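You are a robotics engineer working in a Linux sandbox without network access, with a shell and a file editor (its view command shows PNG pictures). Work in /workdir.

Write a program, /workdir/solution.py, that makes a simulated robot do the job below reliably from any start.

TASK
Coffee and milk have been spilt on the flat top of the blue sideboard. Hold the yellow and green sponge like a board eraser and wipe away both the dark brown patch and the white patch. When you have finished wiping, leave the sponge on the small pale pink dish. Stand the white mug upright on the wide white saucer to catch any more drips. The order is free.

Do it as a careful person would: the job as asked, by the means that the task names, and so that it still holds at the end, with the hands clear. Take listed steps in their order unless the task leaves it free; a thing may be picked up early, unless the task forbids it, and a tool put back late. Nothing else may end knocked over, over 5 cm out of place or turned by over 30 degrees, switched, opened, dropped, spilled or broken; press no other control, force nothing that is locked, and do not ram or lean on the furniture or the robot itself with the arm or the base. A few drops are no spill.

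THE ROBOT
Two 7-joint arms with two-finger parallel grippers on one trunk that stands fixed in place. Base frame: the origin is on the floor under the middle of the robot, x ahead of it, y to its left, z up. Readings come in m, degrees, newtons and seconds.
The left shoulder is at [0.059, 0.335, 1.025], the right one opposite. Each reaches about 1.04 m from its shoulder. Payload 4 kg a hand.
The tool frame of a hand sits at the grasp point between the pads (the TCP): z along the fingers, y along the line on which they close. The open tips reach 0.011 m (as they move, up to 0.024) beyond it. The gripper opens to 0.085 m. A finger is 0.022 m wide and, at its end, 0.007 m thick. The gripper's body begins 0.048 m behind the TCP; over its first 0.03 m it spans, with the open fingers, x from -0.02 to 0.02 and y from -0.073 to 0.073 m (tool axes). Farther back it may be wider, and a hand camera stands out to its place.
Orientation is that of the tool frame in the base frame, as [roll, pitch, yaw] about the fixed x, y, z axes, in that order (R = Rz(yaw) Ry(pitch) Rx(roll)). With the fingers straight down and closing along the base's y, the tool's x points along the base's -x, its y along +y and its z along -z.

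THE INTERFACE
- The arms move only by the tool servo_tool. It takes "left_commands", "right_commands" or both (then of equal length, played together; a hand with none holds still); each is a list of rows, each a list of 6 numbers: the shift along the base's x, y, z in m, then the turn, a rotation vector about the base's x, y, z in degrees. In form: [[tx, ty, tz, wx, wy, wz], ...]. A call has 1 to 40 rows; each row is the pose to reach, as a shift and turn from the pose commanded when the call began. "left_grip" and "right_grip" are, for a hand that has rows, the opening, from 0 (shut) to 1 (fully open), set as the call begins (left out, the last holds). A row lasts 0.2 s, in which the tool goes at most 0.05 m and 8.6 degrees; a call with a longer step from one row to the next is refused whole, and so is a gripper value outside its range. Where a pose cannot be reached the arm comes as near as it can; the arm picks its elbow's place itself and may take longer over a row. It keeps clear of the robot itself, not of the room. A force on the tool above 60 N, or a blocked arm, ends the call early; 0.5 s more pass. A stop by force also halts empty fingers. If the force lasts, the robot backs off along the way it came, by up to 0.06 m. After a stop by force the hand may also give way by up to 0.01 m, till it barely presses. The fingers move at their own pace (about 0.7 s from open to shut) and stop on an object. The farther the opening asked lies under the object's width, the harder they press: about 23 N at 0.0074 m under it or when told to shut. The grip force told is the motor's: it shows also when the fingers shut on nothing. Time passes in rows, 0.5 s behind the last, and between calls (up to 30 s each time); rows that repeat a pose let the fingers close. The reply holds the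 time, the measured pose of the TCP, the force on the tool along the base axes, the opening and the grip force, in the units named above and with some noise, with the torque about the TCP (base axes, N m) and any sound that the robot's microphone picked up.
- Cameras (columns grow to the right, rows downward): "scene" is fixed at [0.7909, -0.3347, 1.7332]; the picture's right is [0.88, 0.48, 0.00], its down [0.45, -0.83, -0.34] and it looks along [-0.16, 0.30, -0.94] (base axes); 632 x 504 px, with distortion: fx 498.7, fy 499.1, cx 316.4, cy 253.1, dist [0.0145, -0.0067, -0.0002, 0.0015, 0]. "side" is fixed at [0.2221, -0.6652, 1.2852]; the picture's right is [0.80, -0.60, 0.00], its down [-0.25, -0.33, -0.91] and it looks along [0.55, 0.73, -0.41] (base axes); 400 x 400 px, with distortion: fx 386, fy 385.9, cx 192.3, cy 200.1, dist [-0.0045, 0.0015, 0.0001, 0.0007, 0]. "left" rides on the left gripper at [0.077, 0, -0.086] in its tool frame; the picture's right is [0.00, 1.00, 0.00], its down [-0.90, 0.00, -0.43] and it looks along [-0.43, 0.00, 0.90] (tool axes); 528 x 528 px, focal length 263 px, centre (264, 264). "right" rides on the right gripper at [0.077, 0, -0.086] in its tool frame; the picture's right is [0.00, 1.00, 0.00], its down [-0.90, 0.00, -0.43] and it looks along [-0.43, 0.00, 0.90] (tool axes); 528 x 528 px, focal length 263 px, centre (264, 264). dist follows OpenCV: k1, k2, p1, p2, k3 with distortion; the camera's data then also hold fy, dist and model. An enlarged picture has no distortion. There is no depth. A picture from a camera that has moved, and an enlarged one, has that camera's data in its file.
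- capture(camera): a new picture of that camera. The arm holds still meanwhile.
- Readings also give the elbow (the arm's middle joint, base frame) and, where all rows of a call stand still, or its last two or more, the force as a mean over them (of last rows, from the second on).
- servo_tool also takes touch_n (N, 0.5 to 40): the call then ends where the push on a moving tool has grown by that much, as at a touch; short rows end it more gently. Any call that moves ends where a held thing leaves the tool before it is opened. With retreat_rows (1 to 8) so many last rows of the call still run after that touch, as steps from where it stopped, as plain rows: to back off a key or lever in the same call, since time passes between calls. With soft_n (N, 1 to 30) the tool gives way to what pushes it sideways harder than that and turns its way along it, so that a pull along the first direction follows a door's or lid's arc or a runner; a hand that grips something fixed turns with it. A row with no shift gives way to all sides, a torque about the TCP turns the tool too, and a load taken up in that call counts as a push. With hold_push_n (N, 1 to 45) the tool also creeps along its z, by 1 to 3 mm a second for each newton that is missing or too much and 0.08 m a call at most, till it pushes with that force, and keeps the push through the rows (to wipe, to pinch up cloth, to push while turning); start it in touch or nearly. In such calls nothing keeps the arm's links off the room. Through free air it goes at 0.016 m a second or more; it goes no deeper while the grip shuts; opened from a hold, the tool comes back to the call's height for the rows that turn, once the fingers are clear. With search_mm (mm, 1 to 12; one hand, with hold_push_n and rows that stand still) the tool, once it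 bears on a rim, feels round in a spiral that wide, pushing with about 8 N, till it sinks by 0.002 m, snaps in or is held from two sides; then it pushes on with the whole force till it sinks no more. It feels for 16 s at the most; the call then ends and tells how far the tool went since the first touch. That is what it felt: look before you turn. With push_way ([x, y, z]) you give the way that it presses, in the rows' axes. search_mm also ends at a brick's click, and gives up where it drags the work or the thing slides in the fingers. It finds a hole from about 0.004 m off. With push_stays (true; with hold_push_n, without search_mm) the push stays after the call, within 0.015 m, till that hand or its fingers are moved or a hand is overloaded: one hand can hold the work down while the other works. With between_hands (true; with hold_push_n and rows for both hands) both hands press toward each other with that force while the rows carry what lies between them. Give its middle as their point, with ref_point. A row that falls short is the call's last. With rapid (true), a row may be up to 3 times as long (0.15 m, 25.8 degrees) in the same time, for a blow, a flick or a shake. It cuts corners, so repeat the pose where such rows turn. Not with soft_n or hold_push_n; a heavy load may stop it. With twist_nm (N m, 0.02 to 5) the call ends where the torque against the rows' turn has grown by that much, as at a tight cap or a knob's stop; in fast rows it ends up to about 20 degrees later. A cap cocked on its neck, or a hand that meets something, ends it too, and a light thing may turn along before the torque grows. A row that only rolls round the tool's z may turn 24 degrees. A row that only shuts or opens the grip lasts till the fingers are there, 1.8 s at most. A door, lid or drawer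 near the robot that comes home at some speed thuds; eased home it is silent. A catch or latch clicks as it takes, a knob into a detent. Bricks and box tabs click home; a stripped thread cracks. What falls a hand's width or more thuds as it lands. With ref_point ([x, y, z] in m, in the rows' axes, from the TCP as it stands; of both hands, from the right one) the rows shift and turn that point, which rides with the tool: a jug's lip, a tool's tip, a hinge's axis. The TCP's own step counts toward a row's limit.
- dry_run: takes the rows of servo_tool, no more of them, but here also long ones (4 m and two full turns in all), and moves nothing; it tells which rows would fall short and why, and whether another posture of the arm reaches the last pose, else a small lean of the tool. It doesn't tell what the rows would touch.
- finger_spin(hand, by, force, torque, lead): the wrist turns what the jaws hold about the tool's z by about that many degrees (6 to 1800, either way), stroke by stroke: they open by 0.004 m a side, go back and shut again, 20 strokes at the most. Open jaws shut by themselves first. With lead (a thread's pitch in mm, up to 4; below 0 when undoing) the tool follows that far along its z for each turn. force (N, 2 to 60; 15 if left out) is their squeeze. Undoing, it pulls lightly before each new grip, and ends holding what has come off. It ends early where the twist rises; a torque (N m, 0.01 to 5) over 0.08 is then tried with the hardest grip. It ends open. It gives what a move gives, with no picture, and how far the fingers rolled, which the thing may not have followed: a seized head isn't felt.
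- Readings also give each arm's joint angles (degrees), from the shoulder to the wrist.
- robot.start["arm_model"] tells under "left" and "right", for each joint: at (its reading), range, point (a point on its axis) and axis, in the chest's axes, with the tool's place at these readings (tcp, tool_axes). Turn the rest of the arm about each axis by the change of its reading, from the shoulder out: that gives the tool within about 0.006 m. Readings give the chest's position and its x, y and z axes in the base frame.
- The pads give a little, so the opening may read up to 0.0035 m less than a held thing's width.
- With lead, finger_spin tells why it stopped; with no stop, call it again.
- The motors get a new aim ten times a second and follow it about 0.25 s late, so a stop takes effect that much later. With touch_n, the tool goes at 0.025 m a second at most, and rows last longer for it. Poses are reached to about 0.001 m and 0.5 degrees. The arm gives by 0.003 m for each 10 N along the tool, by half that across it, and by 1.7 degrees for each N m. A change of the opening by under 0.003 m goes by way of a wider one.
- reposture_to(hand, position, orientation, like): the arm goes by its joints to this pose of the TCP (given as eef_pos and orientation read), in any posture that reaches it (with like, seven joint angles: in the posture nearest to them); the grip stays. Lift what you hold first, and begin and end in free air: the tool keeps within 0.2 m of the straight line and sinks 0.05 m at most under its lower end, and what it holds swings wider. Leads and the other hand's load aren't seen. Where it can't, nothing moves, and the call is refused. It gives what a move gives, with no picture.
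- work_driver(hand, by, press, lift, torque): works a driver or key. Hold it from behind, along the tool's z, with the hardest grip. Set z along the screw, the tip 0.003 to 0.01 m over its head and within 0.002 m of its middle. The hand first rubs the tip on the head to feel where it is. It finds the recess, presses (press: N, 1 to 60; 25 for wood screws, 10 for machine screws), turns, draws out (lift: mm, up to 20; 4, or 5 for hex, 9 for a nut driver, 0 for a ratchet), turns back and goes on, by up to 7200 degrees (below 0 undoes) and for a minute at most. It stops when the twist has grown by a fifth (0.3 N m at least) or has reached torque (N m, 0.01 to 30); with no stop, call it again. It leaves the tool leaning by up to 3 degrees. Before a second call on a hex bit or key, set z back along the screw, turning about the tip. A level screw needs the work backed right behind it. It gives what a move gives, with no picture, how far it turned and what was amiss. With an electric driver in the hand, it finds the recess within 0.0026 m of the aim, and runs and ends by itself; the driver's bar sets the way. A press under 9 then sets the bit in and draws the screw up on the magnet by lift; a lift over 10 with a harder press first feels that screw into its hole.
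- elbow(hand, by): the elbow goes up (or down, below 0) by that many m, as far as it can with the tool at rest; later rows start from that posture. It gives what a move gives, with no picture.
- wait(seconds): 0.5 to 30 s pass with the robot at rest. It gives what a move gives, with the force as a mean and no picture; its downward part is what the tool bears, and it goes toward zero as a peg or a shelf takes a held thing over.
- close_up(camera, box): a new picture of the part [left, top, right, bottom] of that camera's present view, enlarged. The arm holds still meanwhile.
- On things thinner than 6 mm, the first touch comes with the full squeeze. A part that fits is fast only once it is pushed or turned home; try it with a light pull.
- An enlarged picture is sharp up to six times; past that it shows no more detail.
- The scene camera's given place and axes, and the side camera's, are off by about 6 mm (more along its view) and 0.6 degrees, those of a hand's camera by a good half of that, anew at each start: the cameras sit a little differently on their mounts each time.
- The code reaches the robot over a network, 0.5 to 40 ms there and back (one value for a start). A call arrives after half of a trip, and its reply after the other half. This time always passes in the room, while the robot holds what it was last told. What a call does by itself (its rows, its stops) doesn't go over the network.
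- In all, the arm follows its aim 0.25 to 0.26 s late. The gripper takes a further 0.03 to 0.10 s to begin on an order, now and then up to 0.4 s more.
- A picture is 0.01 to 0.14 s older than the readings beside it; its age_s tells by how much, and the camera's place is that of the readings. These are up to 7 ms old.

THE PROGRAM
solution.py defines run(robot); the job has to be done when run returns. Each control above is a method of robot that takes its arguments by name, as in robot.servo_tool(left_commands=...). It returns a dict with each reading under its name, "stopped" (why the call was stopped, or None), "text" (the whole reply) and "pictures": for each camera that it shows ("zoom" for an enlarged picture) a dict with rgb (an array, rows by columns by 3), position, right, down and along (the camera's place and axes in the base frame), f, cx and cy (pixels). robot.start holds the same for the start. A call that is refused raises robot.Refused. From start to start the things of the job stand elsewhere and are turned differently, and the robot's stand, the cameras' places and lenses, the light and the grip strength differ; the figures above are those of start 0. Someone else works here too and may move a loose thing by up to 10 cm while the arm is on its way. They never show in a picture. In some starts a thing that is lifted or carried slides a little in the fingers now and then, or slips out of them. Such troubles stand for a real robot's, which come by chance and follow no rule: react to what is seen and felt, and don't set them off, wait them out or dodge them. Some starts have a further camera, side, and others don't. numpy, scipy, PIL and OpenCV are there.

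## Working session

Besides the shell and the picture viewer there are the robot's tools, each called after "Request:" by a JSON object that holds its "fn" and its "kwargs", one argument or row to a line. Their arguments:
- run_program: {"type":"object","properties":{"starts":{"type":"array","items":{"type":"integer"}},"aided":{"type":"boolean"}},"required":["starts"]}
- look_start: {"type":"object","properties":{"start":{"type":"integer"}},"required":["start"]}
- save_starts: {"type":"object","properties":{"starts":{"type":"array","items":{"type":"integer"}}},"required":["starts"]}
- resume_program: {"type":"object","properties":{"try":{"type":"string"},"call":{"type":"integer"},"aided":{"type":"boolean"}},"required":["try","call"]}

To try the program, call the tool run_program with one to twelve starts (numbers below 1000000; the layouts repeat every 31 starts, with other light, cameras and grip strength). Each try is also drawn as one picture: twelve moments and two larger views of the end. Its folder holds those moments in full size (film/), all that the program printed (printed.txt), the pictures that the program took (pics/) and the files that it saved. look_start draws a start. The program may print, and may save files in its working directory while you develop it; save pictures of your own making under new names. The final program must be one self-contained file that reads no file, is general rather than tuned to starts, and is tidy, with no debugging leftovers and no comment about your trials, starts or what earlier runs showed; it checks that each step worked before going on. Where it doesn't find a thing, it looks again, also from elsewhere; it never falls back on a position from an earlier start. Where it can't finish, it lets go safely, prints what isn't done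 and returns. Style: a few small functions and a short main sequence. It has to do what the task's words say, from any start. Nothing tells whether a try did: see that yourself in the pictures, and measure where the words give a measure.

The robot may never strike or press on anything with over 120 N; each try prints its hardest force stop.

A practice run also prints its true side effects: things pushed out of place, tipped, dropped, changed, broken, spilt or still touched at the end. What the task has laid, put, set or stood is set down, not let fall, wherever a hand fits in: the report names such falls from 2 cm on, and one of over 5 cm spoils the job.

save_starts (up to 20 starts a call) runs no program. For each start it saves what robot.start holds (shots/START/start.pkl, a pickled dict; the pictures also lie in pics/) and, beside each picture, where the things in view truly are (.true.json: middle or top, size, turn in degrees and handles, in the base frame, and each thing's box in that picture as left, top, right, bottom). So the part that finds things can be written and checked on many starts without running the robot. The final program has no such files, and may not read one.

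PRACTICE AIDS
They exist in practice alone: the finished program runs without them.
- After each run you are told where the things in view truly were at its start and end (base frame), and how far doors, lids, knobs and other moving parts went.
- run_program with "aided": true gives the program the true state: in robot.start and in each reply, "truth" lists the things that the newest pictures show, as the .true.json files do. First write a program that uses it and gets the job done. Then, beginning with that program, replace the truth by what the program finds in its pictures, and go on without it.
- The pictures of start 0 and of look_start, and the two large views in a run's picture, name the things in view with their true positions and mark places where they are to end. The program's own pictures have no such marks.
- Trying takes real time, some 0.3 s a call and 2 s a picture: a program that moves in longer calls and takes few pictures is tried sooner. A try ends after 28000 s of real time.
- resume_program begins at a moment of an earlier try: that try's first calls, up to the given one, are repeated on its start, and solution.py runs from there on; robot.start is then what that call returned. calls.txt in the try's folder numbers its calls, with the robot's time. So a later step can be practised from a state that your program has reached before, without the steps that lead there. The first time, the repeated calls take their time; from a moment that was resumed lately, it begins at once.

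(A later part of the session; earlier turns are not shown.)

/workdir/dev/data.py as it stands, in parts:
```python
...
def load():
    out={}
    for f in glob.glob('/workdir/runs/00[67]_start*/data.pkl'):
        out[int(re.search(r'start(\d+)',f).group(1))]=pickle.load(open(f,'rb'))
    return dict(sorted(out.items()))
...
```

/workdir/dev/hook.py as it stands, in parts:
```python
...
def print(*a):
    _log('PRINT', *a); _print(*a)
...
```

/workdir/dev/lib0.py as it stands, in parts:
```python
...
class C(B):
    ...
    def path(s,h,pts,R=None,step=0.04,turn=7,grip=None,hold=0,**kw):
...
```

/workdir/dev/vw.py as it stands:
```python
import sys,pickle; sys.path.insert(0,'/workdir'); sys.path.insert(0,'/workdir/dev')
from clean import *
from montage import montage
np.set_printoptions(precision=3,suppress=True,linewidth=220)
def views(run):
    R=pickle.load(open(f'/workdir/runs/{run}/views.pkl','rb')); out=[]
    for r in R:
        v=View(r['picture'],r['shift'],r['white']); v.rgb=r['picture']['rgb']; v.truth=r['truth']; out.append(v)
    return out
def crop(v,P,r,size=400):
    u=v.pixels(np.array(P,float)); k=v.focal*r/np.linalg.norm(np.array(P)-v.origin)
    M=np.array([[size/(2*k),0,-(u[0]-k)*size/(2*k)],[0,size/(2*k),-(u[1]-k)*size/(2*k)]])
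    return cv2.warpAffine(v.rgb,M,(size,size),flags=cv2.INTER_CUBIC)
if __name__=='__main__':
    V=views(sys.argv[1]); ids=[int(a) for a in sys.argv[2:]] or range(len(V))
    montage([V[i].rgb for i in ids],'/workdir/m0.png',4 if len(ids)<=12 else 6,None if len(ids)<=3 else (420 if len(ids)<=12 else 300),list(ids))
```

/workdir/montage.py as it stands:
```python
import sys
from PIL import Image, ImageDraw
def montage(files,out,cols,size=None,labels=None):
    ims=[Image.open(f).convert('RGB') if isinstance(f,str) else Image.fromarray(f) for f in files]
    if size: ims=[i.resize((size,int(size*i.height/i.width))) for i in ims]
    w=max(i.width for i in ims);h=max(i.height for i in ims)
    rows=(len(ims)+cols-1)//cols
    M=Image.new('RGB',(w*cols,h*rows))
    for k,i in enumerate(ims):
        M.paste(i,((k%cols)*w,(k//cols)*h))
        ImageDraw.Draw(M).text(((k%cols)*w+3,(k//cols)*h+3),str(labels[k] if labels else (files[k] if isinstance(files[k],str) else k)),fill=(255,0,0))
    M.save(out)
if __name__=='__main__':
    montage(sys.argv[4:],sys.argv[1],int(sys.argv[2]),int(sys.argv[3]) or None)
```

Request:
{"fn": "run_program", "kwargs": {
  "starts": [31,42,44],
  "aided": true
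}}

```text
start 31: the program ran to its end; ended at 260 s after 97 calls; force stops 0; side effects: none; picture: runs/011_start31/film.png
truly, at the start (base frame, m): sponge middle [0.684, -0.175, 0.816]; shell dish middle [0.831, -0.313, 0.814], turned 166.0 degrees; white mug middle [0.842, 0.133, 0.849], turned 102.0 degrees; saucer middle [0.851, -0.111, 0.81], turned 156.0 degrees
truly, at the end (base frame, m): sponge middle [0.828, -0.309, 0.842]; shell dish middle [0.831, -0.313, 0.814], turned 166.0 degrees; white mug middle [0.842, 0.133, 0.849], turned 102.0 degrees; saucer middle [0.851, -0.111, 0.81], turned 156.0 degrees

start 42: the program ran to its end; ended at 275 s after 110 calls; force stops 0; side effects: none; picture: runs/011_start42/film.png
truly, at the start (base frame, m): sponge middle [0.85, -0.135, 0.816]; shell dish middle [0.795, -0.315, 0.814], turned 60.0 degrees; white mug middle [0.818, 0.247, 0.849], turned 178.0 degrees; saucer middle [0.893, 0.063, 0.81], turned -40.0 degrees; tissue box middle [0.779, 0.451, 0.836], turned -72.0 degrees
truly, at the end (base frame, m): sponge middle [0.792, -0.311, 0.842]; shell dish middle [0.795, -0.315, 0.814], turned 60.0 degrees; white mug middle [0.818, 0.247, 0.849], turned 178.0 degrees; saucer middle [0.893, 0.063, 0.81], turned -40.0 degrees
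truly, parts that move: top wrapping sideboard drawer slides from 0 (shut) to 308 (open) mm: 0 at the start, 0 to 0 on the way, 0 at the end

start 44: the program ran to its end; ended at 259 s after 99 calls; force stops 0; side effects: none; picture: runs/011_start44/film.png
truly, at the start (base frame, m): sponge middle [0.72, -0.362, 0.816]; shell dish middle [0.89, -0.302, 0.814], turned 28.0 degrees; white mug middle [0.929, 0.14, 0.849], turned -45.0 degrees; saucer middle [0.92, -0.034, 0.81], turned 4.0 degrees; tissue box middle [0.779, 0.402, 0.836], turned -72.0 degrees
truly, at the end (base frame, m): sponge middle [0.884, -0.306, 0.842]; shell dish middle [0.89, -0.302, 0.814], turned 28.0 degrees; white mug middle [0.929, 0.14, 0.849], turned -45.0 degrees; saucer middle [0.92, -0.034, 0.81], turned 4.0 degrees
truly, parts that move: right wrapping sideboard door turns from 0 (shut) to 108 (open) degrees: 0 at the start, 0 to 0 on the way, 0 at the end; top wrapping sideboard drawer slides from 0 (shut) to 308 (open) mm: 0 at the start, 0 to 0 on the way, 0 at the end; middle wrapping sideboard drawer slides from 0 (shut) to 308 (open) mm: 0 at the start, 0 to 0 on the way, 0 at the end
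```

```bash
cd /workdir && cat > /tmp/a.py <<'EOF'
import sys; sys.path.insert(0,'/workdir/dev')
from vw import *
ims=[]
for s in (31,42,44):
    V=views(f'011_start{s}'); P=pickle.load(open(f'/workdir/runs/011_start{s}/patches.pkl','rb')); c=(P['milk'].mean(0)+P['coffee'].mean(0))/2
    print(len(V))
    for v in V[-6:]:
        im=crop(v,c,.14,320)[60:260].astype(float); m=np.median(im.reshape(-1,3),0); ims.append(np.clip((im-m)*4+110,0,255).astype(np.uint8))
montage(ims,'/workdir/m0.png',6)
EOF
python3 /tmp/a.py
```

```text
10
10
10
```

View /workdir/m0.png

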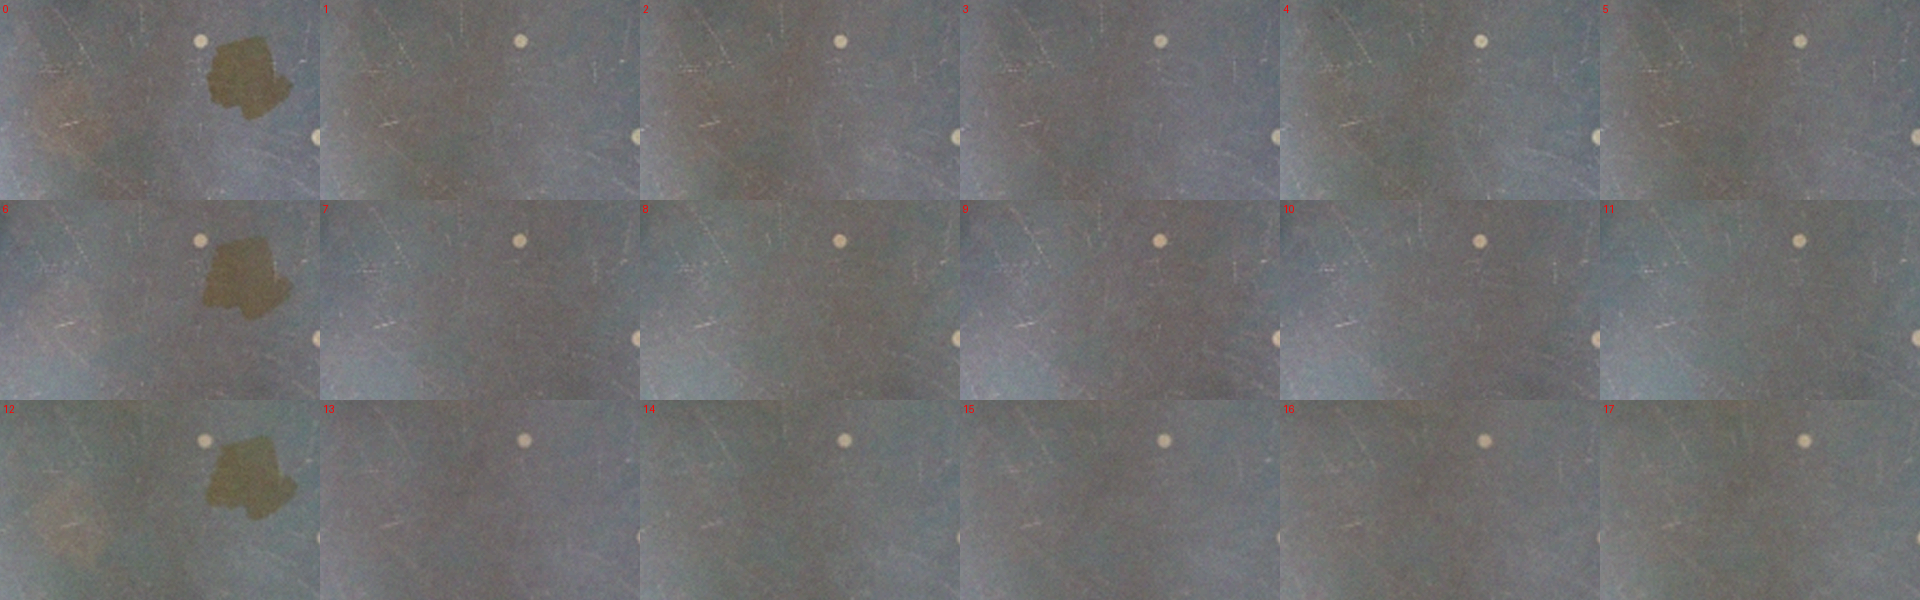

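```bash
cd /workdir && cat build.sh && cat dev/p1_vision.py
```

```text
#!/bin/bash
cd /workdir
cat dev/p1_vision.py dev/p2_scene.py dev/p3_act.py > dev/clean.py
cat dev/clean.py dev/hook.py > solution.py
python3 -m py_compile solution.py && wc -l dev/clean.py
"""Stand the mug on the saucer, wipe both spills away and leave the sponge on the dish.

A thing's place is [x, y, z of its foot, yaw]. A hand's pose is [x, y, z, twist, lean, heading]:
the fingers lean from straight down toward the heading, with the hand's camera on top.
Lengths are in metres and angles in degrees.
"""
from collections import Counter, namedtuple
from contextlib import suppress

import cv2
import numpy as np
from scipy import ndimage
from scipy.optimize import least_squares
from scipy.spatial.transform import Rotation

TOP = 0.80
CLUTTER_HEIGHT = 0.075
CELL = 0.0025
SIDE = {"left": 1, "right": -1}
OTHER = {"left": "right", "right": "left"}
SPILLS = ("coffee", "milk")
UP = np.array([0, 0, 1.0, 0, 0, 0])
MIDDLE = np.array([0.72, 0])
LOOKOUTS = [(0.59, 0.22, 1.168, 28), (0.62, 0.33, 1.12, 30), (0.62, 0.13, 1.10, 35), (0.52, 0.28, 1.2, 30)]


class Setback(Exception):
    """A step did not work; the job goes on from a fresh look."""


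# ---------------------------------------------------------------- shapes

def grid(*axes):
    return np.stack(np.meshgrid(*axes, indexing="ij"), -1).reshape(-1, len(axes)).astype(float)


def ring(radius, z, count=36, start=0, end=360):
    angles = np.radians(np.linspace(start, end, count + 1))
    return np.c_[radius * np.cos(angles), radius * np.sin(angles), np.full(count + 1, z)]


def edges(*lines):
    """Cut lines into short pieces. Seen in a picture, the brighter side lies to their left."""
    return np.concatenate([np.stack([line[:-1], line[1:]], 1) for line in lines])


def mirrored(pieces):
    return np.concatenate([pieces, (pieces * [1, -1, 1])[:, ::-1]])


def placed(points, places):
    """Points of a thing in the base frame, once for each of its places."""
    places = np.atleast_2d(places).reshape((-1,) + (1,) * (points.ndim - 1) + (4,))
    flat = (points[..., 0] + 1j * points[..., 1]) * np.exp(1j * np.radians(places[..., 3]))
    return np.stack(np.broadcast_arrays(flat.real, flat.imag, points[..., 2]), -1) + places[..., :3]


def bearing(way):
    return np.degrees(np.arctan2(way[..., 1], way[..., 0]))


def distance(a, b):
    return np.linalg.norm(a[..., :2] - b[..., :2], axis=-1)


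def largest(mask):
    blobs, _ = ndimage.label(mask)
    return mask & (blobs == np.bincount(blobs[mask], minlength=1).argmax())


def boxed(mask):
    """The smallest rectangle round the largest blob, filled."""
    cells = np.argwhere(largest(mask))[:, ::-1].astype(np.int32)
    corners = np.rint(cv2.boxPoints(cv2.minAreaRect(cells))).astype(np.int32)
    return cv2.fillConvexPoly(np.zeros(mask.shape, np.uint8), corners, int(mask.any())) > 0


def turn_of(poses):
    angles = poses[..., 3:] * [1, -1, 1] + [180, 0, 0]
    return Rotation.from_euler("xyz", angles, degrees=True).as_matrix()


MAP = grid(np.arange(0.4, 1.1, CELL), np.arange(-0.85, 0.85, CELL), [TOP]).reshape(-1, 680, 3)
YAWS = np.arange(0, 360, 3)
HANDLE_RADIUS = 0.0055
HANDLE = np.array([[44, 0, 83], [51, 0, 83], [58, 0, 83], [64, 0, 82], [69, 0, 77], [70, 0, 69],
                   [70, 0, 60], [70, 0, 51], [70, 0, 42], [67, 0, 34], [59, 0, 29], [51, 0, 27],
                   [44, 0, 26]]) / 1000
HANDLE_SKIN = np.concatenate([HANDLE + HANDLE_RADIUS * way for way in np.r_[np.eye(3), -np.eye(3)]])
SPONGE_RIM = np.concatenate([ring(0.006, 0, 3, a, a + 90) + [x, y, 0] for a, x, y in (
    (0, 0.039, 0.024), (90, -0.039, 0.024), (180, -0.039, -0.024), (270, 0.039, -0.024))])
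SOLID = {
    "mug": np.concatenate([ring(0.039, z, 20) for z in (0, 0.035, 0.07, 0.097)] + [HANDLE_SKIN]),
    "saucer": np.r_[ring(0.076, 0.02), ring(0.07, 0.01), ring(0.04, 0.008, 12)],
    "dish": np.r_[ring(0.047, 0.027, 24), ring(0.061, 0.018, 24), ring(0.03, 0, 12)],
    "sponge": grid(np.linspace(-0.045, 0.045, 7), np.linspace(-0.03, 0.03, 5), [0, 0.032]),
}
OUTLINE = {
    "mug": np.r_[edges(ring(0.039, 0.097, 24), ring(0.035, 0.097, 24)[::-1],
                       ring(0.0365, 0.003, 12, 100, 260)),
                 mirrored(edges(np.linspace([-0.005, 0.039, 0.087], [-0.005, 0.039, 0.01], 9)))],
    "saucer": edges(ring(0.075, 0.017, 48)),
    "dish": edges(ring(0.0462, 0.021, 48)),
}
CORE = {"mug": np.r_[ring(0.028, 0.01, 4), ring(0.028, 0.097, 4)],
        "saucer": ring(0.062, 0.017, 8), "dish": ring(0.039, 0.021, 16)}
GOOD_MATCH = {"mug": 0.33, "saucer": 0.4, "dish": 0.3, "sponge": 0.5}
SUPPORT = {"mug": "saucer", "sponge": "dish"}
SEAT = {"mug": 0.006, "sponge": 0.026}
PADS = mirrored(edges(*[np.linspace(a, b, count) / 1000 for a, b, count in (
    ([11, 43.7, 8], [11, 43.7, -26.5], 9), ([11, 48.8, -26.5], [11, 48.8, 2], 7),
    ([11, 43.7, -26.5], [11, 48.8, -26.5], 5), ([-11, 42.5, -26.5], [-11, 42.5, 8], 9),
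    ([-8, 42.5, 11], [8, 42.5, 11], 7))]))


# ---------------------------------------------------------------- seeing

class View:
    """A hand camera's picture, with the camera's mounting error and colour cast taken out."""

    def __init__(self, picture, shift=0.0, white=0.0):
        self.origin = picture["position"] + shift
        self.axes = np.array([picture["right"], picture["down"], picture["along"]])
        self.focal = picture["f"]
        self.centre = np.array([picture["cx"], picture["cy"]]) - 0.5
        self.log = np.log(picture["rgb"].astype(np.float32) + 20)
        self.colour = cv2.GaussianBlur(self.log, (0, 0), 0.8) - white
        self.blueness = self.colour[..., 2] - self.colour[..., 0]
        self.blue = self.blueness > 0.24
        self.pink = (self.colour[..., 0] - self.colour[..., 1] > 0.027) & (self.blueness > -0.12)
        self.clear = np.zeros(self.blue.shape, bool)
        self.clear[2:285, 2:-2] = self.clear[285:405, 200:328] = True

    def pixels(self, points):
        local = (points - self.origin) @ self.axes.T
        return self.centre + self.focal * local[..., :2] / np.maximum(local[..., 2:], 1e-3)

    def raised(self, points, height):
        """Where the lines of sight to the points pass so much higher."""
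        sight = self.origin - points
        return points + sight * (height / sight[..., 2])[..., None]

    def at(self, image, points):
        column, row = np.moveaxis(np.rint(self.pixels(points)).astype(int), -1, 0)
        return image[row.clip(0, image.shape[0] - 1), column.clip(0, image.shape[1] - 1)]

    def edge_match(self, pieces, blur=1, channel=0):
        """From -1 to 1 for each piece: how clearly the picture shows it as an edge."""
        smooth = cv2.GaussianBlur(self.log[..., channel], (0, 0), blur)
        slope = np.dstack(np.gradient(smooth)) * blur
        slope /= np.linalg.norm(slope, axis=2, keepdims=True) + 0.05
        slope[[0, -1]] = slope[:, [0, -1]] = 0
        slope = self.at(slope, pieces.mean(-2))
        way = self.pixels(pieces[..., 1, :]) - self.pixels(pieces[..., 0, :])
        across = slope[..., 1] * way[..., 1] - slope[..., 0] * way[..., 0]
        return across / (np.linalg.norm(way, axis=-1) + 1e-9)

    def silhouette(self, points, margin=0):
        mask = np.zeros(self.blue.shape, np.uint8)
        hull = cv2.convexHull(self.pixels(points).clip(-2000, 2000).astype(np.int32))
        cv2.fillConvexPoly(mask, hull, 1)
        return cv2.dilate(mask, np.ones((2 * margin + 1,) * 2, np.uint8)) > 0


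def calibrate(picture, pose):
    """The camera's mounting error in tool axes, from the open pads, and its reading of white."""
    view, shift = View(picture), np.zeros(3)
    for step, count, blur in ((0.0012, 10, 2), (0.00025, 5, 1)):
        shifts = shift + grid(*[np.arange(-count, count + 1) * step] * 3)
        pads = (PADS - shifts[:, None, None]) @ turn_of(pose).T + pose[:3]
        match = view.edge_match(pads, blur, channel=2).mean(1)
        shift = shifts[match.argmax()]
    if match.max() < 0.55:
        raise Setback("a hand camera does not show its own fingers clearly")
    upper = view.colour[:285].reshape(-1, 3)
    return shift, np.median(upper[upper[:, 0] > np.percentile(upper[:, 0], 85)], 0)


def find_round(view, name, places, shown):
    """The place near one of the given ones where the thing's outline fits best, and how well."""
    places = places[view.at(view.clear, places[:, :3] + [0, 0, 0.02])]
    core = placed(CORE[name], places)
    pink = view.at(shown & view.pink, core).sum(1) > view.at(shown & ~view.pink, core).sum(1)
    places = places[~view.at(view.blue, core).any(1) & (pink == (name == "dish"))]
    if not len(places):
        return None, 0
    fine = np.arange(-5, 6) * 0.0006
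    for blur in (2, 1):
        places[:, 3] = bearing(places[:, :3] - view.origin)
        pieces = placed(OUTLINE[name], places)
        seen = view.at(shown, pieces.mean(2))
        if name == "mug":
            depth = 0.097 - OUTLINE[name][..., 2].mean(1)
            at_rim = view.raised(pieces.mean(2), depth)
            seen &= (depth < 0.001) | (distance(at_rim, places[:, None]) > 0.04)
        match = (seen * view.edge_match(pieces, blur)).sum(1)
        match /= np.maximum(seen.sum(1), 0.6 * seen.shape[1])
        best = places[match.argmax()]
        places = best + grid(fine, fine, [0], [0])
    return best, match.max()


def handle_match(view, mug):
    """For each of the YAWS, how much the picture speaks for the handle pointing that way."""
    middle = placed(edges(HANDLE), grid(*mug[:3, None], YAWS))
    points = middle.mean(2)
    aside = np.cross(middle[:, :, 1] - middle[:, :, 0], points - view.origin)[:, :, None]
    aside *= HANDLE_RADIUS / np.linalg.norm(aside, axis=-1, keepdims=True)
    match = np.minimum(abs(view.edge_match(middle + aside)), abs(view.edge_match(middle - aside)))
    body = view.silhouette(placed(np.r_[ring(0.04, 0), ring(0.04, 0.097)], mug)[0])
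    hidden = view.at(body, points) & (distance(points, view.origin) > distance(mug, view.origin))
    shown = ~hidden & view.at(view.clear, points)
    return (shown * np.where(view.at(view.blue, points), -1, match - 0.1)).sum(1)


def find_sponge(view):
    """The place of a lying block whose silhouette fits the green and yellow blob, and how well."""
    red, green, blue = np.moveaxis(view.colour, -1, 0)
    mask = (green - blue > 0.17) & ((green - red > 0.1) | (green - blue > 0.3) & (red > -0.85))
    pixels = np.argwhere(largest(ndimage.binary_closing(mask, iterations=2)))[:, ::-1]
    if len(pixels) < 200:
        return None, 0
    ray = np.r_[(pixels.mean(0) - view.centre) / view.focal, 1] @ view.axes
    middle = view.origin + ray * (TOP + 0.025 - view.origin[2]) / ray[2]
    ways = ring(1, 0, 24)[:, :2].T
    extent = (pixels @ ways).max(0)
    block = np.r_[SPONGE_RIM + [0, 0, 0.002], SPONGE_RIM + [0, 0, 0.031]]

    def misfit(place):
        return (view.pixels(placed(block, place)[0]) @ ways).max(0) - extent

    fit = min((least_squares(misfit, [*middle[:2], TOP, yaw], x_scale=[1, 1, 1, 1000], max_nfev=30)
               for yaw in (-60, 0, 60)), key=lambda fit: fit.cost)
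    error = fit.fun.std() * np.linalg.norm(middle - view.origin) / view.focal
    return fit.x, (-0.025 < fit.x[2] - TOP < 0.055) * (1 - error / 0.0036)
```

```bash
cd /workdir && cat dev/p2_scene.py
```

```text
class Scene:
    """What the views show: the top, the wall, the things of the job, the patches and clutter."""

    def __init__(self, views):
        self.views, self.things, self.patches = views, {}, {}
        self.clutter, self.handle_votes = np.zeros((0, 3)), 0
        blue = np.any([view.at(view.blue & view.clear, MAP) for view in views], 0)
        top = boxed(ndimage.binary_opening(blue, iterations=3))
        if top.sum() * CELL ** 2 < 0.15:
            raise Setback("the blue top is not in view")
        self.wall = MAP[top][:, 0].max() - 0.005
        self.inset = ndimage.distance_transform_edt(top) * CELL
        for name in ("sponge", "saucer", "mug", "dish"):
            self.locate(name, views)
        if "sponge" in self.things and self.things["sponge"][2] > TOP + 0.014:
            self.things.setdefault("dish", np.r_[self.things["sponge"][:2], TOP, 0])
        self.sort_rest(~blue & (self.inset > 0.015))

    def shown(self, view, names=SOLID, margin=3):
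        """The part of the picture that neither the fingers nor the named things cover."""
        covers = [view.silhouette(placed(SOLID[name], place)[0], margin)
                  for name, place in self.things.items() if name in names]
        return view.clear & ~np.any(covers, 0)

    def foot(self, name, spots):
        """The height at which a thing stands at these spots: raised on its saucer or dish."""
        support = self.things.get(SUPPORT.get(name))
        return TOP if support is None else TOP + SEAT[name] * (distance(spots, support) < 0.04)

    def seat(self, name):
        return np.r_[self.things[SUPPORT[name]][:2], TOP + SEAT[name]]

    def obstacles(self, but):
        solids = [placed(SOLID[name], place)[0] for name, place in self.things.items() if name != but]
        return np.concatenate(solids + [self.clutter])

    def locate(self, name, views, within=None):
        """Find a thing, anywhere or near its last place; tell whether it was found."""
        spots = np.pad(MAP[self.inset > 0], ((0, 0), (0, 1)))
        if within:
            spots = spots[distance(spots, self.things[name]) < within]
        spots[:, 2] = self.foot(name, spots)
        found = []
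        for view in views:
            shown = self.shown(view, set(SUPPORT) - {name}, 2)
            place, match = find_sponge(view) if name == "sponge" else find_round(view, name, spots, shown)
            if match > GOOD_MATCH[name] and distance(spots, place).min() < 0.005:
                found.append((match ** 2 / np.linalg.norm(place[:3] - view.origin), view, place))
        if not found:
            return False
        best = max(found, key=lambda entry: entry[0])[2].copy()
        weights, views, places = zip(*[entry for entry in found if distance(entry[2], best) < 0.02])
        best[:3] = np.average(places, 0, weights)[:3]
        if name == "mug":
            self.handle_votes += sum(map(handle_match, views, places))
            best[3] = YAWS[self.handle_votes.argmax()]
        self.things[name] = best
        return True

    def sort_rest(self, odd):
        """Sort what is neither blue nor a known thing: large is clutter, small is a patch."""
        shown = [(view, self.shown(view)) for view in self.views]
        odd &= np.any([view.at(mask, MAP) for view, mask in shown], 0)
        pale = np.any([view.at(mask & (view.colour[..., 0] > -0.6), MAP) for view, mask in shown], 0)
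        lids = MAP + [0, 0, CLUTTER_HEIGHT]
        tall = np.any([view.at(mask & ~view.blue, lids) for view, mask in shown], 0)
        blobs, count = ndimage.label(ndimage.binary_opening(odd, iterations=2))
        for blob in sorted((blobs == label + 1 for label in range(count)), key=np.sum):
            area = blob.sum() * CELL ** 2
            if area > 0.007:
                box = boxed(blob & tall)
                rim = lids[box & ~ndimage.binary_erosion(box)][::3]
                lid = lids[::8, ::8][box[::8, ::8]]
                self.clutter = np.r_[self.clutter, lid, rim, rim - [0, 0, 0.04]]
            elif area > 0.0005:
                self.patches["milk" if pale[blob].mean() > 0.5 else "coffee"] = MAP[blob]

    def is_stained(self, patch, views):
        return any((view.at(~view.blue & self.shown(view), patch)).sum() > 10 for view in views)

    def is_seated(self, name):
        found = name in self.things and SUPPORT[name] in self.things
        return found and distance(self.things[name], self.seat(name)) < (0.012 if name == "mug" else 0.018)
```

```bash
cd /workdir && cat dev/p3_act.py
```

```text
# ---------------------------------------------------------------- planning

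HAND = np.array([[[-11, 42.5, -30], [11, 55, 12]], [[-20, 44, -60], [20, 75, -25]],
                 [[-20, 32, -60], [20, 75, -36]], [[-20, -75, -100], [20, 75, -47]],
                 [[-38, -38, -100], [38, 38, -78]], [[-56, -20, -150], [98, 20, -85]],
                 [[-47, -47, -350], [47, 47, -100]]]) / 1000
BULK = {"mug": np.array([[[-39, -18, 0], [39, 18, 97]], [[-18, -39, 0], [18, 39, 97]],
                         [[-31, -31, 0], [31, 31, 97]], [[39, -6, 20], [76, 6, 89]]]) / 1000,
        "sponge": np.array([[[-48, -36, -6], [48, 36, 50]]]) / 1000}
HEADINGS = np.arange(-90, 91, 5)
LEANS = {"mug": np.arange(10, 81, 5), "sponge": np.arange(0, 51, 5)}
HOLD = {"mug": 0.083, "sponge": 0.032}
SQUEEZE = {"mug": 0.066, "sponge": 0.041}
Grip = namedtuple("Grip", "hand name height lean yaw")


def gap(poses, boxes, obstacles, wall):
    """For each pose, the least gap from its boxes (mirrored in y) to the obstacles and the wall."""
    turns = turn_of(poses)
    local = (obstacles - poses[:, None, :3]) @ turns
    local[..., 1] = abs(local[..., 1])
    corners = np.concatenate([grid(*box.T) for box in boxes])
    ahead = np.r_[corners, corners * [1, -1, 1]] @ turns[:, 0].T + poses[:, 0]
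    gaps = [np.maximum(low - local, local - high).max(2).min(1) for low, high in boxes]
    return np.min(gaps + [wall - ahead.max(0)], 0)


def wrist(poses):
    return poses[..., :3] - 0.31 * turn_of(poses)[..., 2]


def strain(hand, poses, obstacles, wall, grip=None):
    """How awkward each pose is: 1 or more where it is out of reach or touches something."""
    shoulder = np.array([0.059, 0.335 * SIDE[hand], 1.025])
    spare = 0.735 - np.linalg.norm(wrist(poses) - shoulder, axis=1)
    askew = poses[:, 5] - bearing(poses[:, :3] - shoulder)
    room = gap(poses, HAND[1:] if grip else HAND, obstacles, wall)
    if grip:
        loads = poses * [1, 1, 1, 0, 0, 1] + [0, 0, -grip.height, 180, 0, grip.yaw]
        room = np.minimum(room, gap(loads, BULK[grip.name], obstacles, wall + 0.005))
    return np.exp(-spare / 0.015) + np.exp(-room / 0.006) + (askew / 200) ** 2


def holding_at(spots, height, leans, headings=HEADINGS):
    """Hand poses that hold a thing upright with its foot at each of the spots."""
    return np.concatenate([grid([x], [y], [z + height], [0], leans, headings) for x, y, z in spots])


def backed(pose, way):
    """The pose drawn back along the fingers; from 0.1 m on, also raised above all things."""
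    back = pose - np.r_[way * turn_of(pose)[:, 2], 0, 0, 0]
    back[2] = max(back[2], TOP + 0.15 * (way >= 0.1))
    return back


def grasps(scene, name, hand, goals):
    """Ways to take a thing with their costs, which count the goals to be reached with it."""
    x, y, _, yaw = scene.things[name]
    foot, others, leans = scene.foot(name, scene.things[name]), scene.obstacles(name), LEANS[name]
    z = foot + HOLD[name]
    if name == "mug":
        poses, own = grid([x], [y], [z, z + 0.005], [0], leans, HEADINGS), HANDLE_SKIN
    else:
        headings = (yaw + np.r_[-20:21:5, 160:201:5] + 180) % 360 - 180
        poses = grid([x], [y], [z], [0, -8, 8, -15, 15], leans, headings[abs(headings) < 115])
        own = SOLID[name]
    cost = strain(hand, poses, np.r_[others, placed(own, [x, y, foot, yaw])[0]], scene.wall)
    poses, cost = poses[cost < 1], cost[cost < 1]
    cost += ((poses[:, 4] - 30) / 120) ** 2 + abs(poses[:, 3]) / 8 + 40 * (poses[:, 2] - z)
    for goal in goals:
        there = strain(hand, holding_at([goal], HOLD[name], leans), others, scene.wall)
        there = there.reshape(len(leans), -1).min(1)
        cost += np.interp(poses[:, 4], leans, np.where(there < 1, there, 3))
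    return [(value, hand, pose) for value, pose in zip(cost, poses)]


def plan_grasp(arms, scene, name, hands, goals):
    ways = [way for hand in hands for way in grasps(scene, name, hand, goals)]
    ways.sort(key=lambda way: way[0])
    for _, hand, pose in ways[:5] + ways[5:100:5]:
        if arms.can_reach(hand, backed(pose, 0.11), pose, pose + 0.03 * UP):
            return hand, pose
    raise Setback(f"no hand gets at the {name}")


def plan_seat(scene, grip, spots, avoid=()):
    """The hand pose that best sets the held thing down on one of the spots, or None."""
    poses = holding_at(spots, grip.height, [grip.lean], HEADINGS[::2])
    obstacles = np.concatenate([scene.obstacles(grip.name), *avoid])
    cost = np.maximum(strain(grip.hand, poses + 0.025 * UP, obstacles, scene.wall, grip),
                      strain(grip.hand, poses, obstacles, scene.wall))
    best = (cost + 9 * (cost > 1) + 3 * distance(poses, MIDDLE)).argmin()
    return poses[best] if cost[best] <= 1 else None


def plan_carry(scene, grip, start, goal):
    """The lowest way, straight or with one bend, on which hand and load pass all things."""
    obstacles, ways = scene.obstacles(grip.name), []
    aside = np.r_[np.cross(goal[:3] - start[:3], UP[:3]), 0, 0, 0] / (distance(start, goal) + 0.01)
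    for lift, bend in grid([0.03, 0.045, 0.06, 0.09, 0.125], [0, -0.04, 0.04, -0.09, 0.09, -0.15, 0.15]):
        way = np.array([start, (start + goal) / 2 + bend * aside, goal])
        way[:, 2] = TOP + grip.height + lift
        cost = strain(grip.hand, between(way, 0.02), obstacles, scene.wall, grip)
        ways.append((cost.max() + cost.mean() + 20 * lift + 2 * abs(bend), cost.max(), way))
    _, worst, way = min(ways, key=lambda entry: entry[0])
    if worst > 2:
        raise Setback(f"there is no free way for the {grip.name}")
    return way


def plan_strokes(scene, grip, patch):
    """The turning points of strokes across the patch, in three lanes, as wide as there is room."""
    middle, scales, plans = (patch.min(0) + patch.max(0)) / 2, np.linspace(1, 0, 9), []
    for heading in HEADINGS[::2]:
        along, across, _ = abs(placed(patch - middle, [0, 0, 0, -heading])[0]).max(0)
        ends = grid([-1, 0, 1], [-1, 1], [0]) * [max(along - 0.025, 0.01), across + 0.012, 0]
        spots = placed(ends[:, None] * scales[:, None], np.r_[middle, heading]).reshape(-1, 3)
        poses = holding_at(spots, grip.height, [grip.lean], [heading])
        cost = strain(grip.hand, poses, scene.obstacles(grip.name), scene.wall, grip)
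        widest = (cost.reshape(len(ends), -1) < 0.4).argmax(1)
        chosen = widest + np.arange(len(ends)) * len(scales)
        if cost[chosen].max() < 0.4:
            plans.append((cost[chosen].mean() - scales[widest].sum(), poses[chosen]))
    if not plans:
        raise Setback("the sponge, as it is held, does not get at a patch")
    return min(plans, key=lambda plan: plan[0])[1]


# ---------------------------------------------------------------- moving

def span(change):
    """The size of a change of pose, with 150 degrees counted as 1 m."""
    return max(np.linalg.norm(change[:3]), np.linalg.norm(change[3:]) / 150)


def between(poses, step):
    """The poses after the first, with more put in so that no step is longer than given."""
    poses = np.array(poses)
    poses[:, 5] = np.unwrap(poses[:, 5], period=360)
    return np.concatenate([np.linspace(a, b, int(span(b - a) / step) + 2)[1:]
                           for a, b in zip(poses, poses[1:])])


def rows(start, poses):
    turns = Rotation.from_matrix(turn_of(poses) @ turn_of(start).T).as_rotvec(degrees=True)
    return np.c_[poses[:, :3] - start[:3], turns].tolist()


class Arms:
    """The robot, moved by poses; every call is checked for a stop and for a lost load."""

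    def __init__(self, robot):
        self.robot, self.readings, self.grip, self.cameras = robot, robot.start, None, {}
        self.aim = {hand: self.pose(hand) for hand in SIDE}

    def pose(self, hand):
        roll, pitch, yaw = self.readings[hand + "_orientation"]
        return np.r_[self.readings[hand + "_eef_pos"], roll % 360 - 180, -pitch, yaw]

    def can_reach(self, hand, *poses):
        reply = self.robot.dry_run(**{hand + "_commands": rows(self.aim[hand], np.array(poses))})
        return "every row is in reach" in reply["text"]

    def send(self, hand, poses, **options):
        commands = {hand + "_commands": rows(self.aim[hand], poses)}
        self.readings = self.robot.servo_tool(**commands, **options)
        stopped = self.readings["stopped"]
        self.aim[hand] = self.pose(hand) if stopped else (poses[-1] + 180) % 360 - 180
        if self.grip and self.readings[self.grip.hand + "_grip_force"] < 1.5:
            name, self.grip = self.grip.name, None
            raise Setback(f"the {name} is not in the fingers")
        if stopped and "touch_n" not in options:
            raise Setback(stopped)
        return bool(stopped)

    def follow(self, hand, poses, step, **options):
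        """Go through the poses; with touch_n, tell whether something was touched on the way."""
        path = between([self.aim[hand], *poses, poses[-1], poses[-1]], step)
        return any(self.send(hand, part, **options) for part in np.array_split(path, len(path) // 40 + 1))

    def move(self, hand, *poses, step=0.04):
        """Go through the poses and make sure that the hand is at the last one."""
        for way, allowed in ((poses, 0.003), (poses[-1:], 0.01)):
            self.follow(hand, way, step)
            if span((self.pose(hand) - poses[-1]) * [1, 1, 1, 0.4, 0.4, 0.4]) < allowed:
                return
            self.aim[hand] = self.pose(hand)
        raise Setback(f"the {hand} hand fell short of its aim")

    def set_opening(self, hand, width):
        self.send(hand, np.tile(self.aim[hand], (6, 1)), **{hand + "_grip": width / 0.085})

    def make_way(self, busy, *poses):
        """Bring the other hand to where it is clear of the busy one's poses and sees them."""
        side, poses = -SIDE[busy], np.array([self.aim[busy], *poses])
        out = max((side * poses[:, 1]).max() + 0.36, (side * wrist(poses)[:, 1]).max() + 0.28)
        self.move(OTHER[busy], np.array([0.57, side * min(out, 0.65), 1.17, 0, 28, -15 * side]))

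    def view(self, hand):
        picture, pose = self.robot.capture(camera=hand)["pictures"][hand], self.pose(hand)
        if hand not in self.cameras:
            self.cameras[hand] = calibrate(picture, pose)
        shift, white = self.cameras[hand]
        return View(picture, turn_of(pose) @ shift, white)


# ---------------------------------------------------------------- steps

def turn_cameras_up(arms):
    """Start both hands on their half turn, in the sense that their wrists have room for."""
    for hand in SIDE:
        model = arms.robot.start["arm_model"][hand]
        heading = 90 * np.sign(model["at"][6] * model["axis"][6][2])
        arms.move(hand, np.r_[arms.pose(hand)[:2], 1.12, 0, 0, heading])


def survey(arms, patches):
    """Look over the top with both hands, from other places too while something is missing."""
    scenes = []
    for x, y, z, lean in LOOKOUTS:
        for hand in sorted(SIDE, key=lambda hand: SIDE[hand] * arms.aim[hand][1]):
            arms.move(hand, np.array([x, y * SIDE[hand], z, 0, lean, 0]))
        scenes.append(Scene([arms.view(hand) for hand in SIDE]))
        for name, patch in scenes[-1].patches.items():
            patches.setdefault(name, patch)
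        if len(scenes[-1].things) == len(SOLID) and len(patches) == len(SPILLS):
            break
    return max(reversed(scenes), key=lambda scene: len(scene.things))


def look_closer(arms, scene, hand, name):
    if not scene.locate(name, [arms.view(hand)], within=0.02):
        raise Setback(f"the {name} is no longer where it was")


def take(arms, scene, name, spots=()):
    """Grasp a thing so that it can reach the spots and its seat; look twice more on the way in."""
    if not {name, SUPPORT[name]} <= set(scene.things):
        raise Setback(f"the {name} or the {SUPPORT[name]} is not to be seen")
    goals = [*spots, scene.seat(name)]
    hand, grasp = plan_grasp(arms, scene, name, SIDE, goals)
    arms.make_way(hand, backed(grasp, 0.11))
    arms.move(hand, backed(grasp, 0.11))
    look_closer(arms, scene, hand, name)
    hand, grasp = plan_grasp(arms, scene, name, [hand], goals)
    arms.move(hand, backed(grasp, 0.11), backed(grasp, 0.06))
    look_closer(arms, scene, hand, name)
    grasp[:2] = scene.things[name][:2]
    if arms.follow(hand, [backed(grasp, 0.055), grasp], 0.01, touch_n=4):
        raise Setback(f"the open hand met something on its way to the {name}")
    yaw = scene.things[name][3] - grasp[5] if name == "mug" else 0
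    arms.grip = Grip(hand, name, grasp[2] - scene.foot(name, grasp), grasp[4], yaw)
    arms.set_opening(hand, SQUEEZE[name])
    if grasp[3]:
        put_aside(arms, scene)


def carry(arms, scene, goal):
    """Bring the held thing to just above a pose."""
    hand = arms.grip.hand
    way = plan_carry(scene, arms.grip, arms.aim[hand], goal)
    arms.make_way(hand, *way)
    arms.move(hand, *way, step=0.02)


def touch_down(arms):
    """Lower the held thing till it bears on something; tell how high above the top that is."""
    hand, name, height = arms.grip[:3]
    low = arms.aim[hand].copy()
    low[2] = TOP + height - 0.012
    arms.follow(hand, [low], 0.01, touch_n=3 if name == "mug" else 2)
    return arms.pose(hand)[2] - height - TOP


def let_go(arms):
    """Set down what is held, open the fingers and draw low hands back."""
    if arms.grip:
        with suppress(Setback):
            touch_down(arms)
    arms.grip = None
    for hand in SIDE:
        if arms.readings[hand + "_gripper_width"] < 0.082:
            arms.set_opening(hand, 0.085)
        pose = arms.aim[hand]
        if pose[2] < TOP + 0.145:
            arms.move(hand, backed(pose, 0.06), backed(pose, 0.11), step=0.015)


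def put_aside(arms, scene):
    """Bring the held thing over a free spot near the middle, to be set down and taken anew."""
    spots = MAP[::16, ::16][scene.inset[::16, ::16] > 0.06]
    flat = [placed(SOLID[name], scene.things[name])[0] for name in SUPPORT.values() if name in scene.things]
    avoid = [points + [0, 0, 0.03] for points in flat + [patch[::10] for patch in scene.patches.values()]]
    goal = plan_seat(scene, arms.grip, spots[distance(spots, MIDDLE) < 0.22], avoid)
    if goal is not None:
        carry(arms, scene, goal)
    raise Setback(f"the {arms.grip.name} has to be taken anew")


def hover(arms, scene):
    """Bring the held thing over its saucer or dish, following it if it has been moved."""
    grip = arms.grip
    for _ in range(4):
        seat = scene.seat(grip.name)
        goal = plan_seat(scene, grip, [seat])
        if goal is None:
            break
        carry(arms, scene, goal)
        arms.make_way(grip.hand)
        pose, view = arms.pose(grip.hand), arms.view(OTHER[grip.hand])
        scene.things[grip.name] = np.r_[pose[:2], pose[2] - grip.height, pose[5] + grip.yaw]
        scene.locate(SUPPORT[grip.name], [view], within=0.13)
        if distance(scene.seat(grip.name), seat) < 0.014:
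            return view
    put_aside(arms, scene)


def scrub(arms, scene, patch):
    hand = arms.grip.hand
    strokes = plan_strokes(scene, arms.grip, patch)
    carry(arms, scene, strokes[0])
    if not -0.005 < touch_down(arms) < 0.014:
        raise Setback("the sponge does not lie flat on the top")
    strokes[:, 2] = arms.aim[hand][2]
    arms.follow(hand, np.tile(strokes, (3, 1)), 0.016, hold_push_n=6, push_way=[0, 0, -1])
    arms.aim[hand][2] = arms.pose(hand)[2] - 0.002


def bring_mug(arms, scene):
    take(arms, scene, "mug")
    hover(arms, scene)


def wipe_and_bring_sponge(arms, scene, patches):
    """Wipe till nothing shows of the patches any more, and end over the dish."""
    take(arms, scene, "sponge", [patch.mean(0) for patch in patches])
    for _ in range(3):
        for patch in sorted(patches, key=lambda patch: -distance(patch.mean(0), scene.things["dish"])):
            scrub(arms, scene, patch)
        view = hover(arms, scene)
        patches = [patch for patch in patches if scene.is_stained(patch, [view])]
        if not patches:
            return


def left_to_do(scene, patches):
    """The names of what is not yet as the job wants it."""
    spills = [name for name in SPILLS if name not in patches or scene.is_stained(patches[name], scene.views)]
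    return spills + [name for name in SUPPORT if not scene.is_seated(name)]


def run(robot):
    arms, patches, undone, tries = Arms(robot), {}, [*SPILLS, *SUPPORT], Counter()
    turn_cameras_up(arms)
    for _ in range(16):
        try:
            let_go(arms)
            scene = survey(arms, patches)
            undone = left_to_do(scene, patches)
            stains = [patches[name] for name in undone if name in patches and tries["sponge"] < 5]
            if "mug" in undone and tries["mug"] < 6:
                tries["mug"] += 1
                bring_mug(arms, scene)
            elif stains or "sponge" in undone and tries["sponge"] < 8:
                tries["sponge"] += 1
                wipe_and_bring_sponge(arms, scene, stains)
            else:
                break
        except (Setback, robot.Refused) as trouble:
            print("Setback:", trouble)
    with suppress(Setback, robot.Refused):
        let_go(arms)
    print("Not done: " + ", ".join(undone) if undone else "Done.")
```

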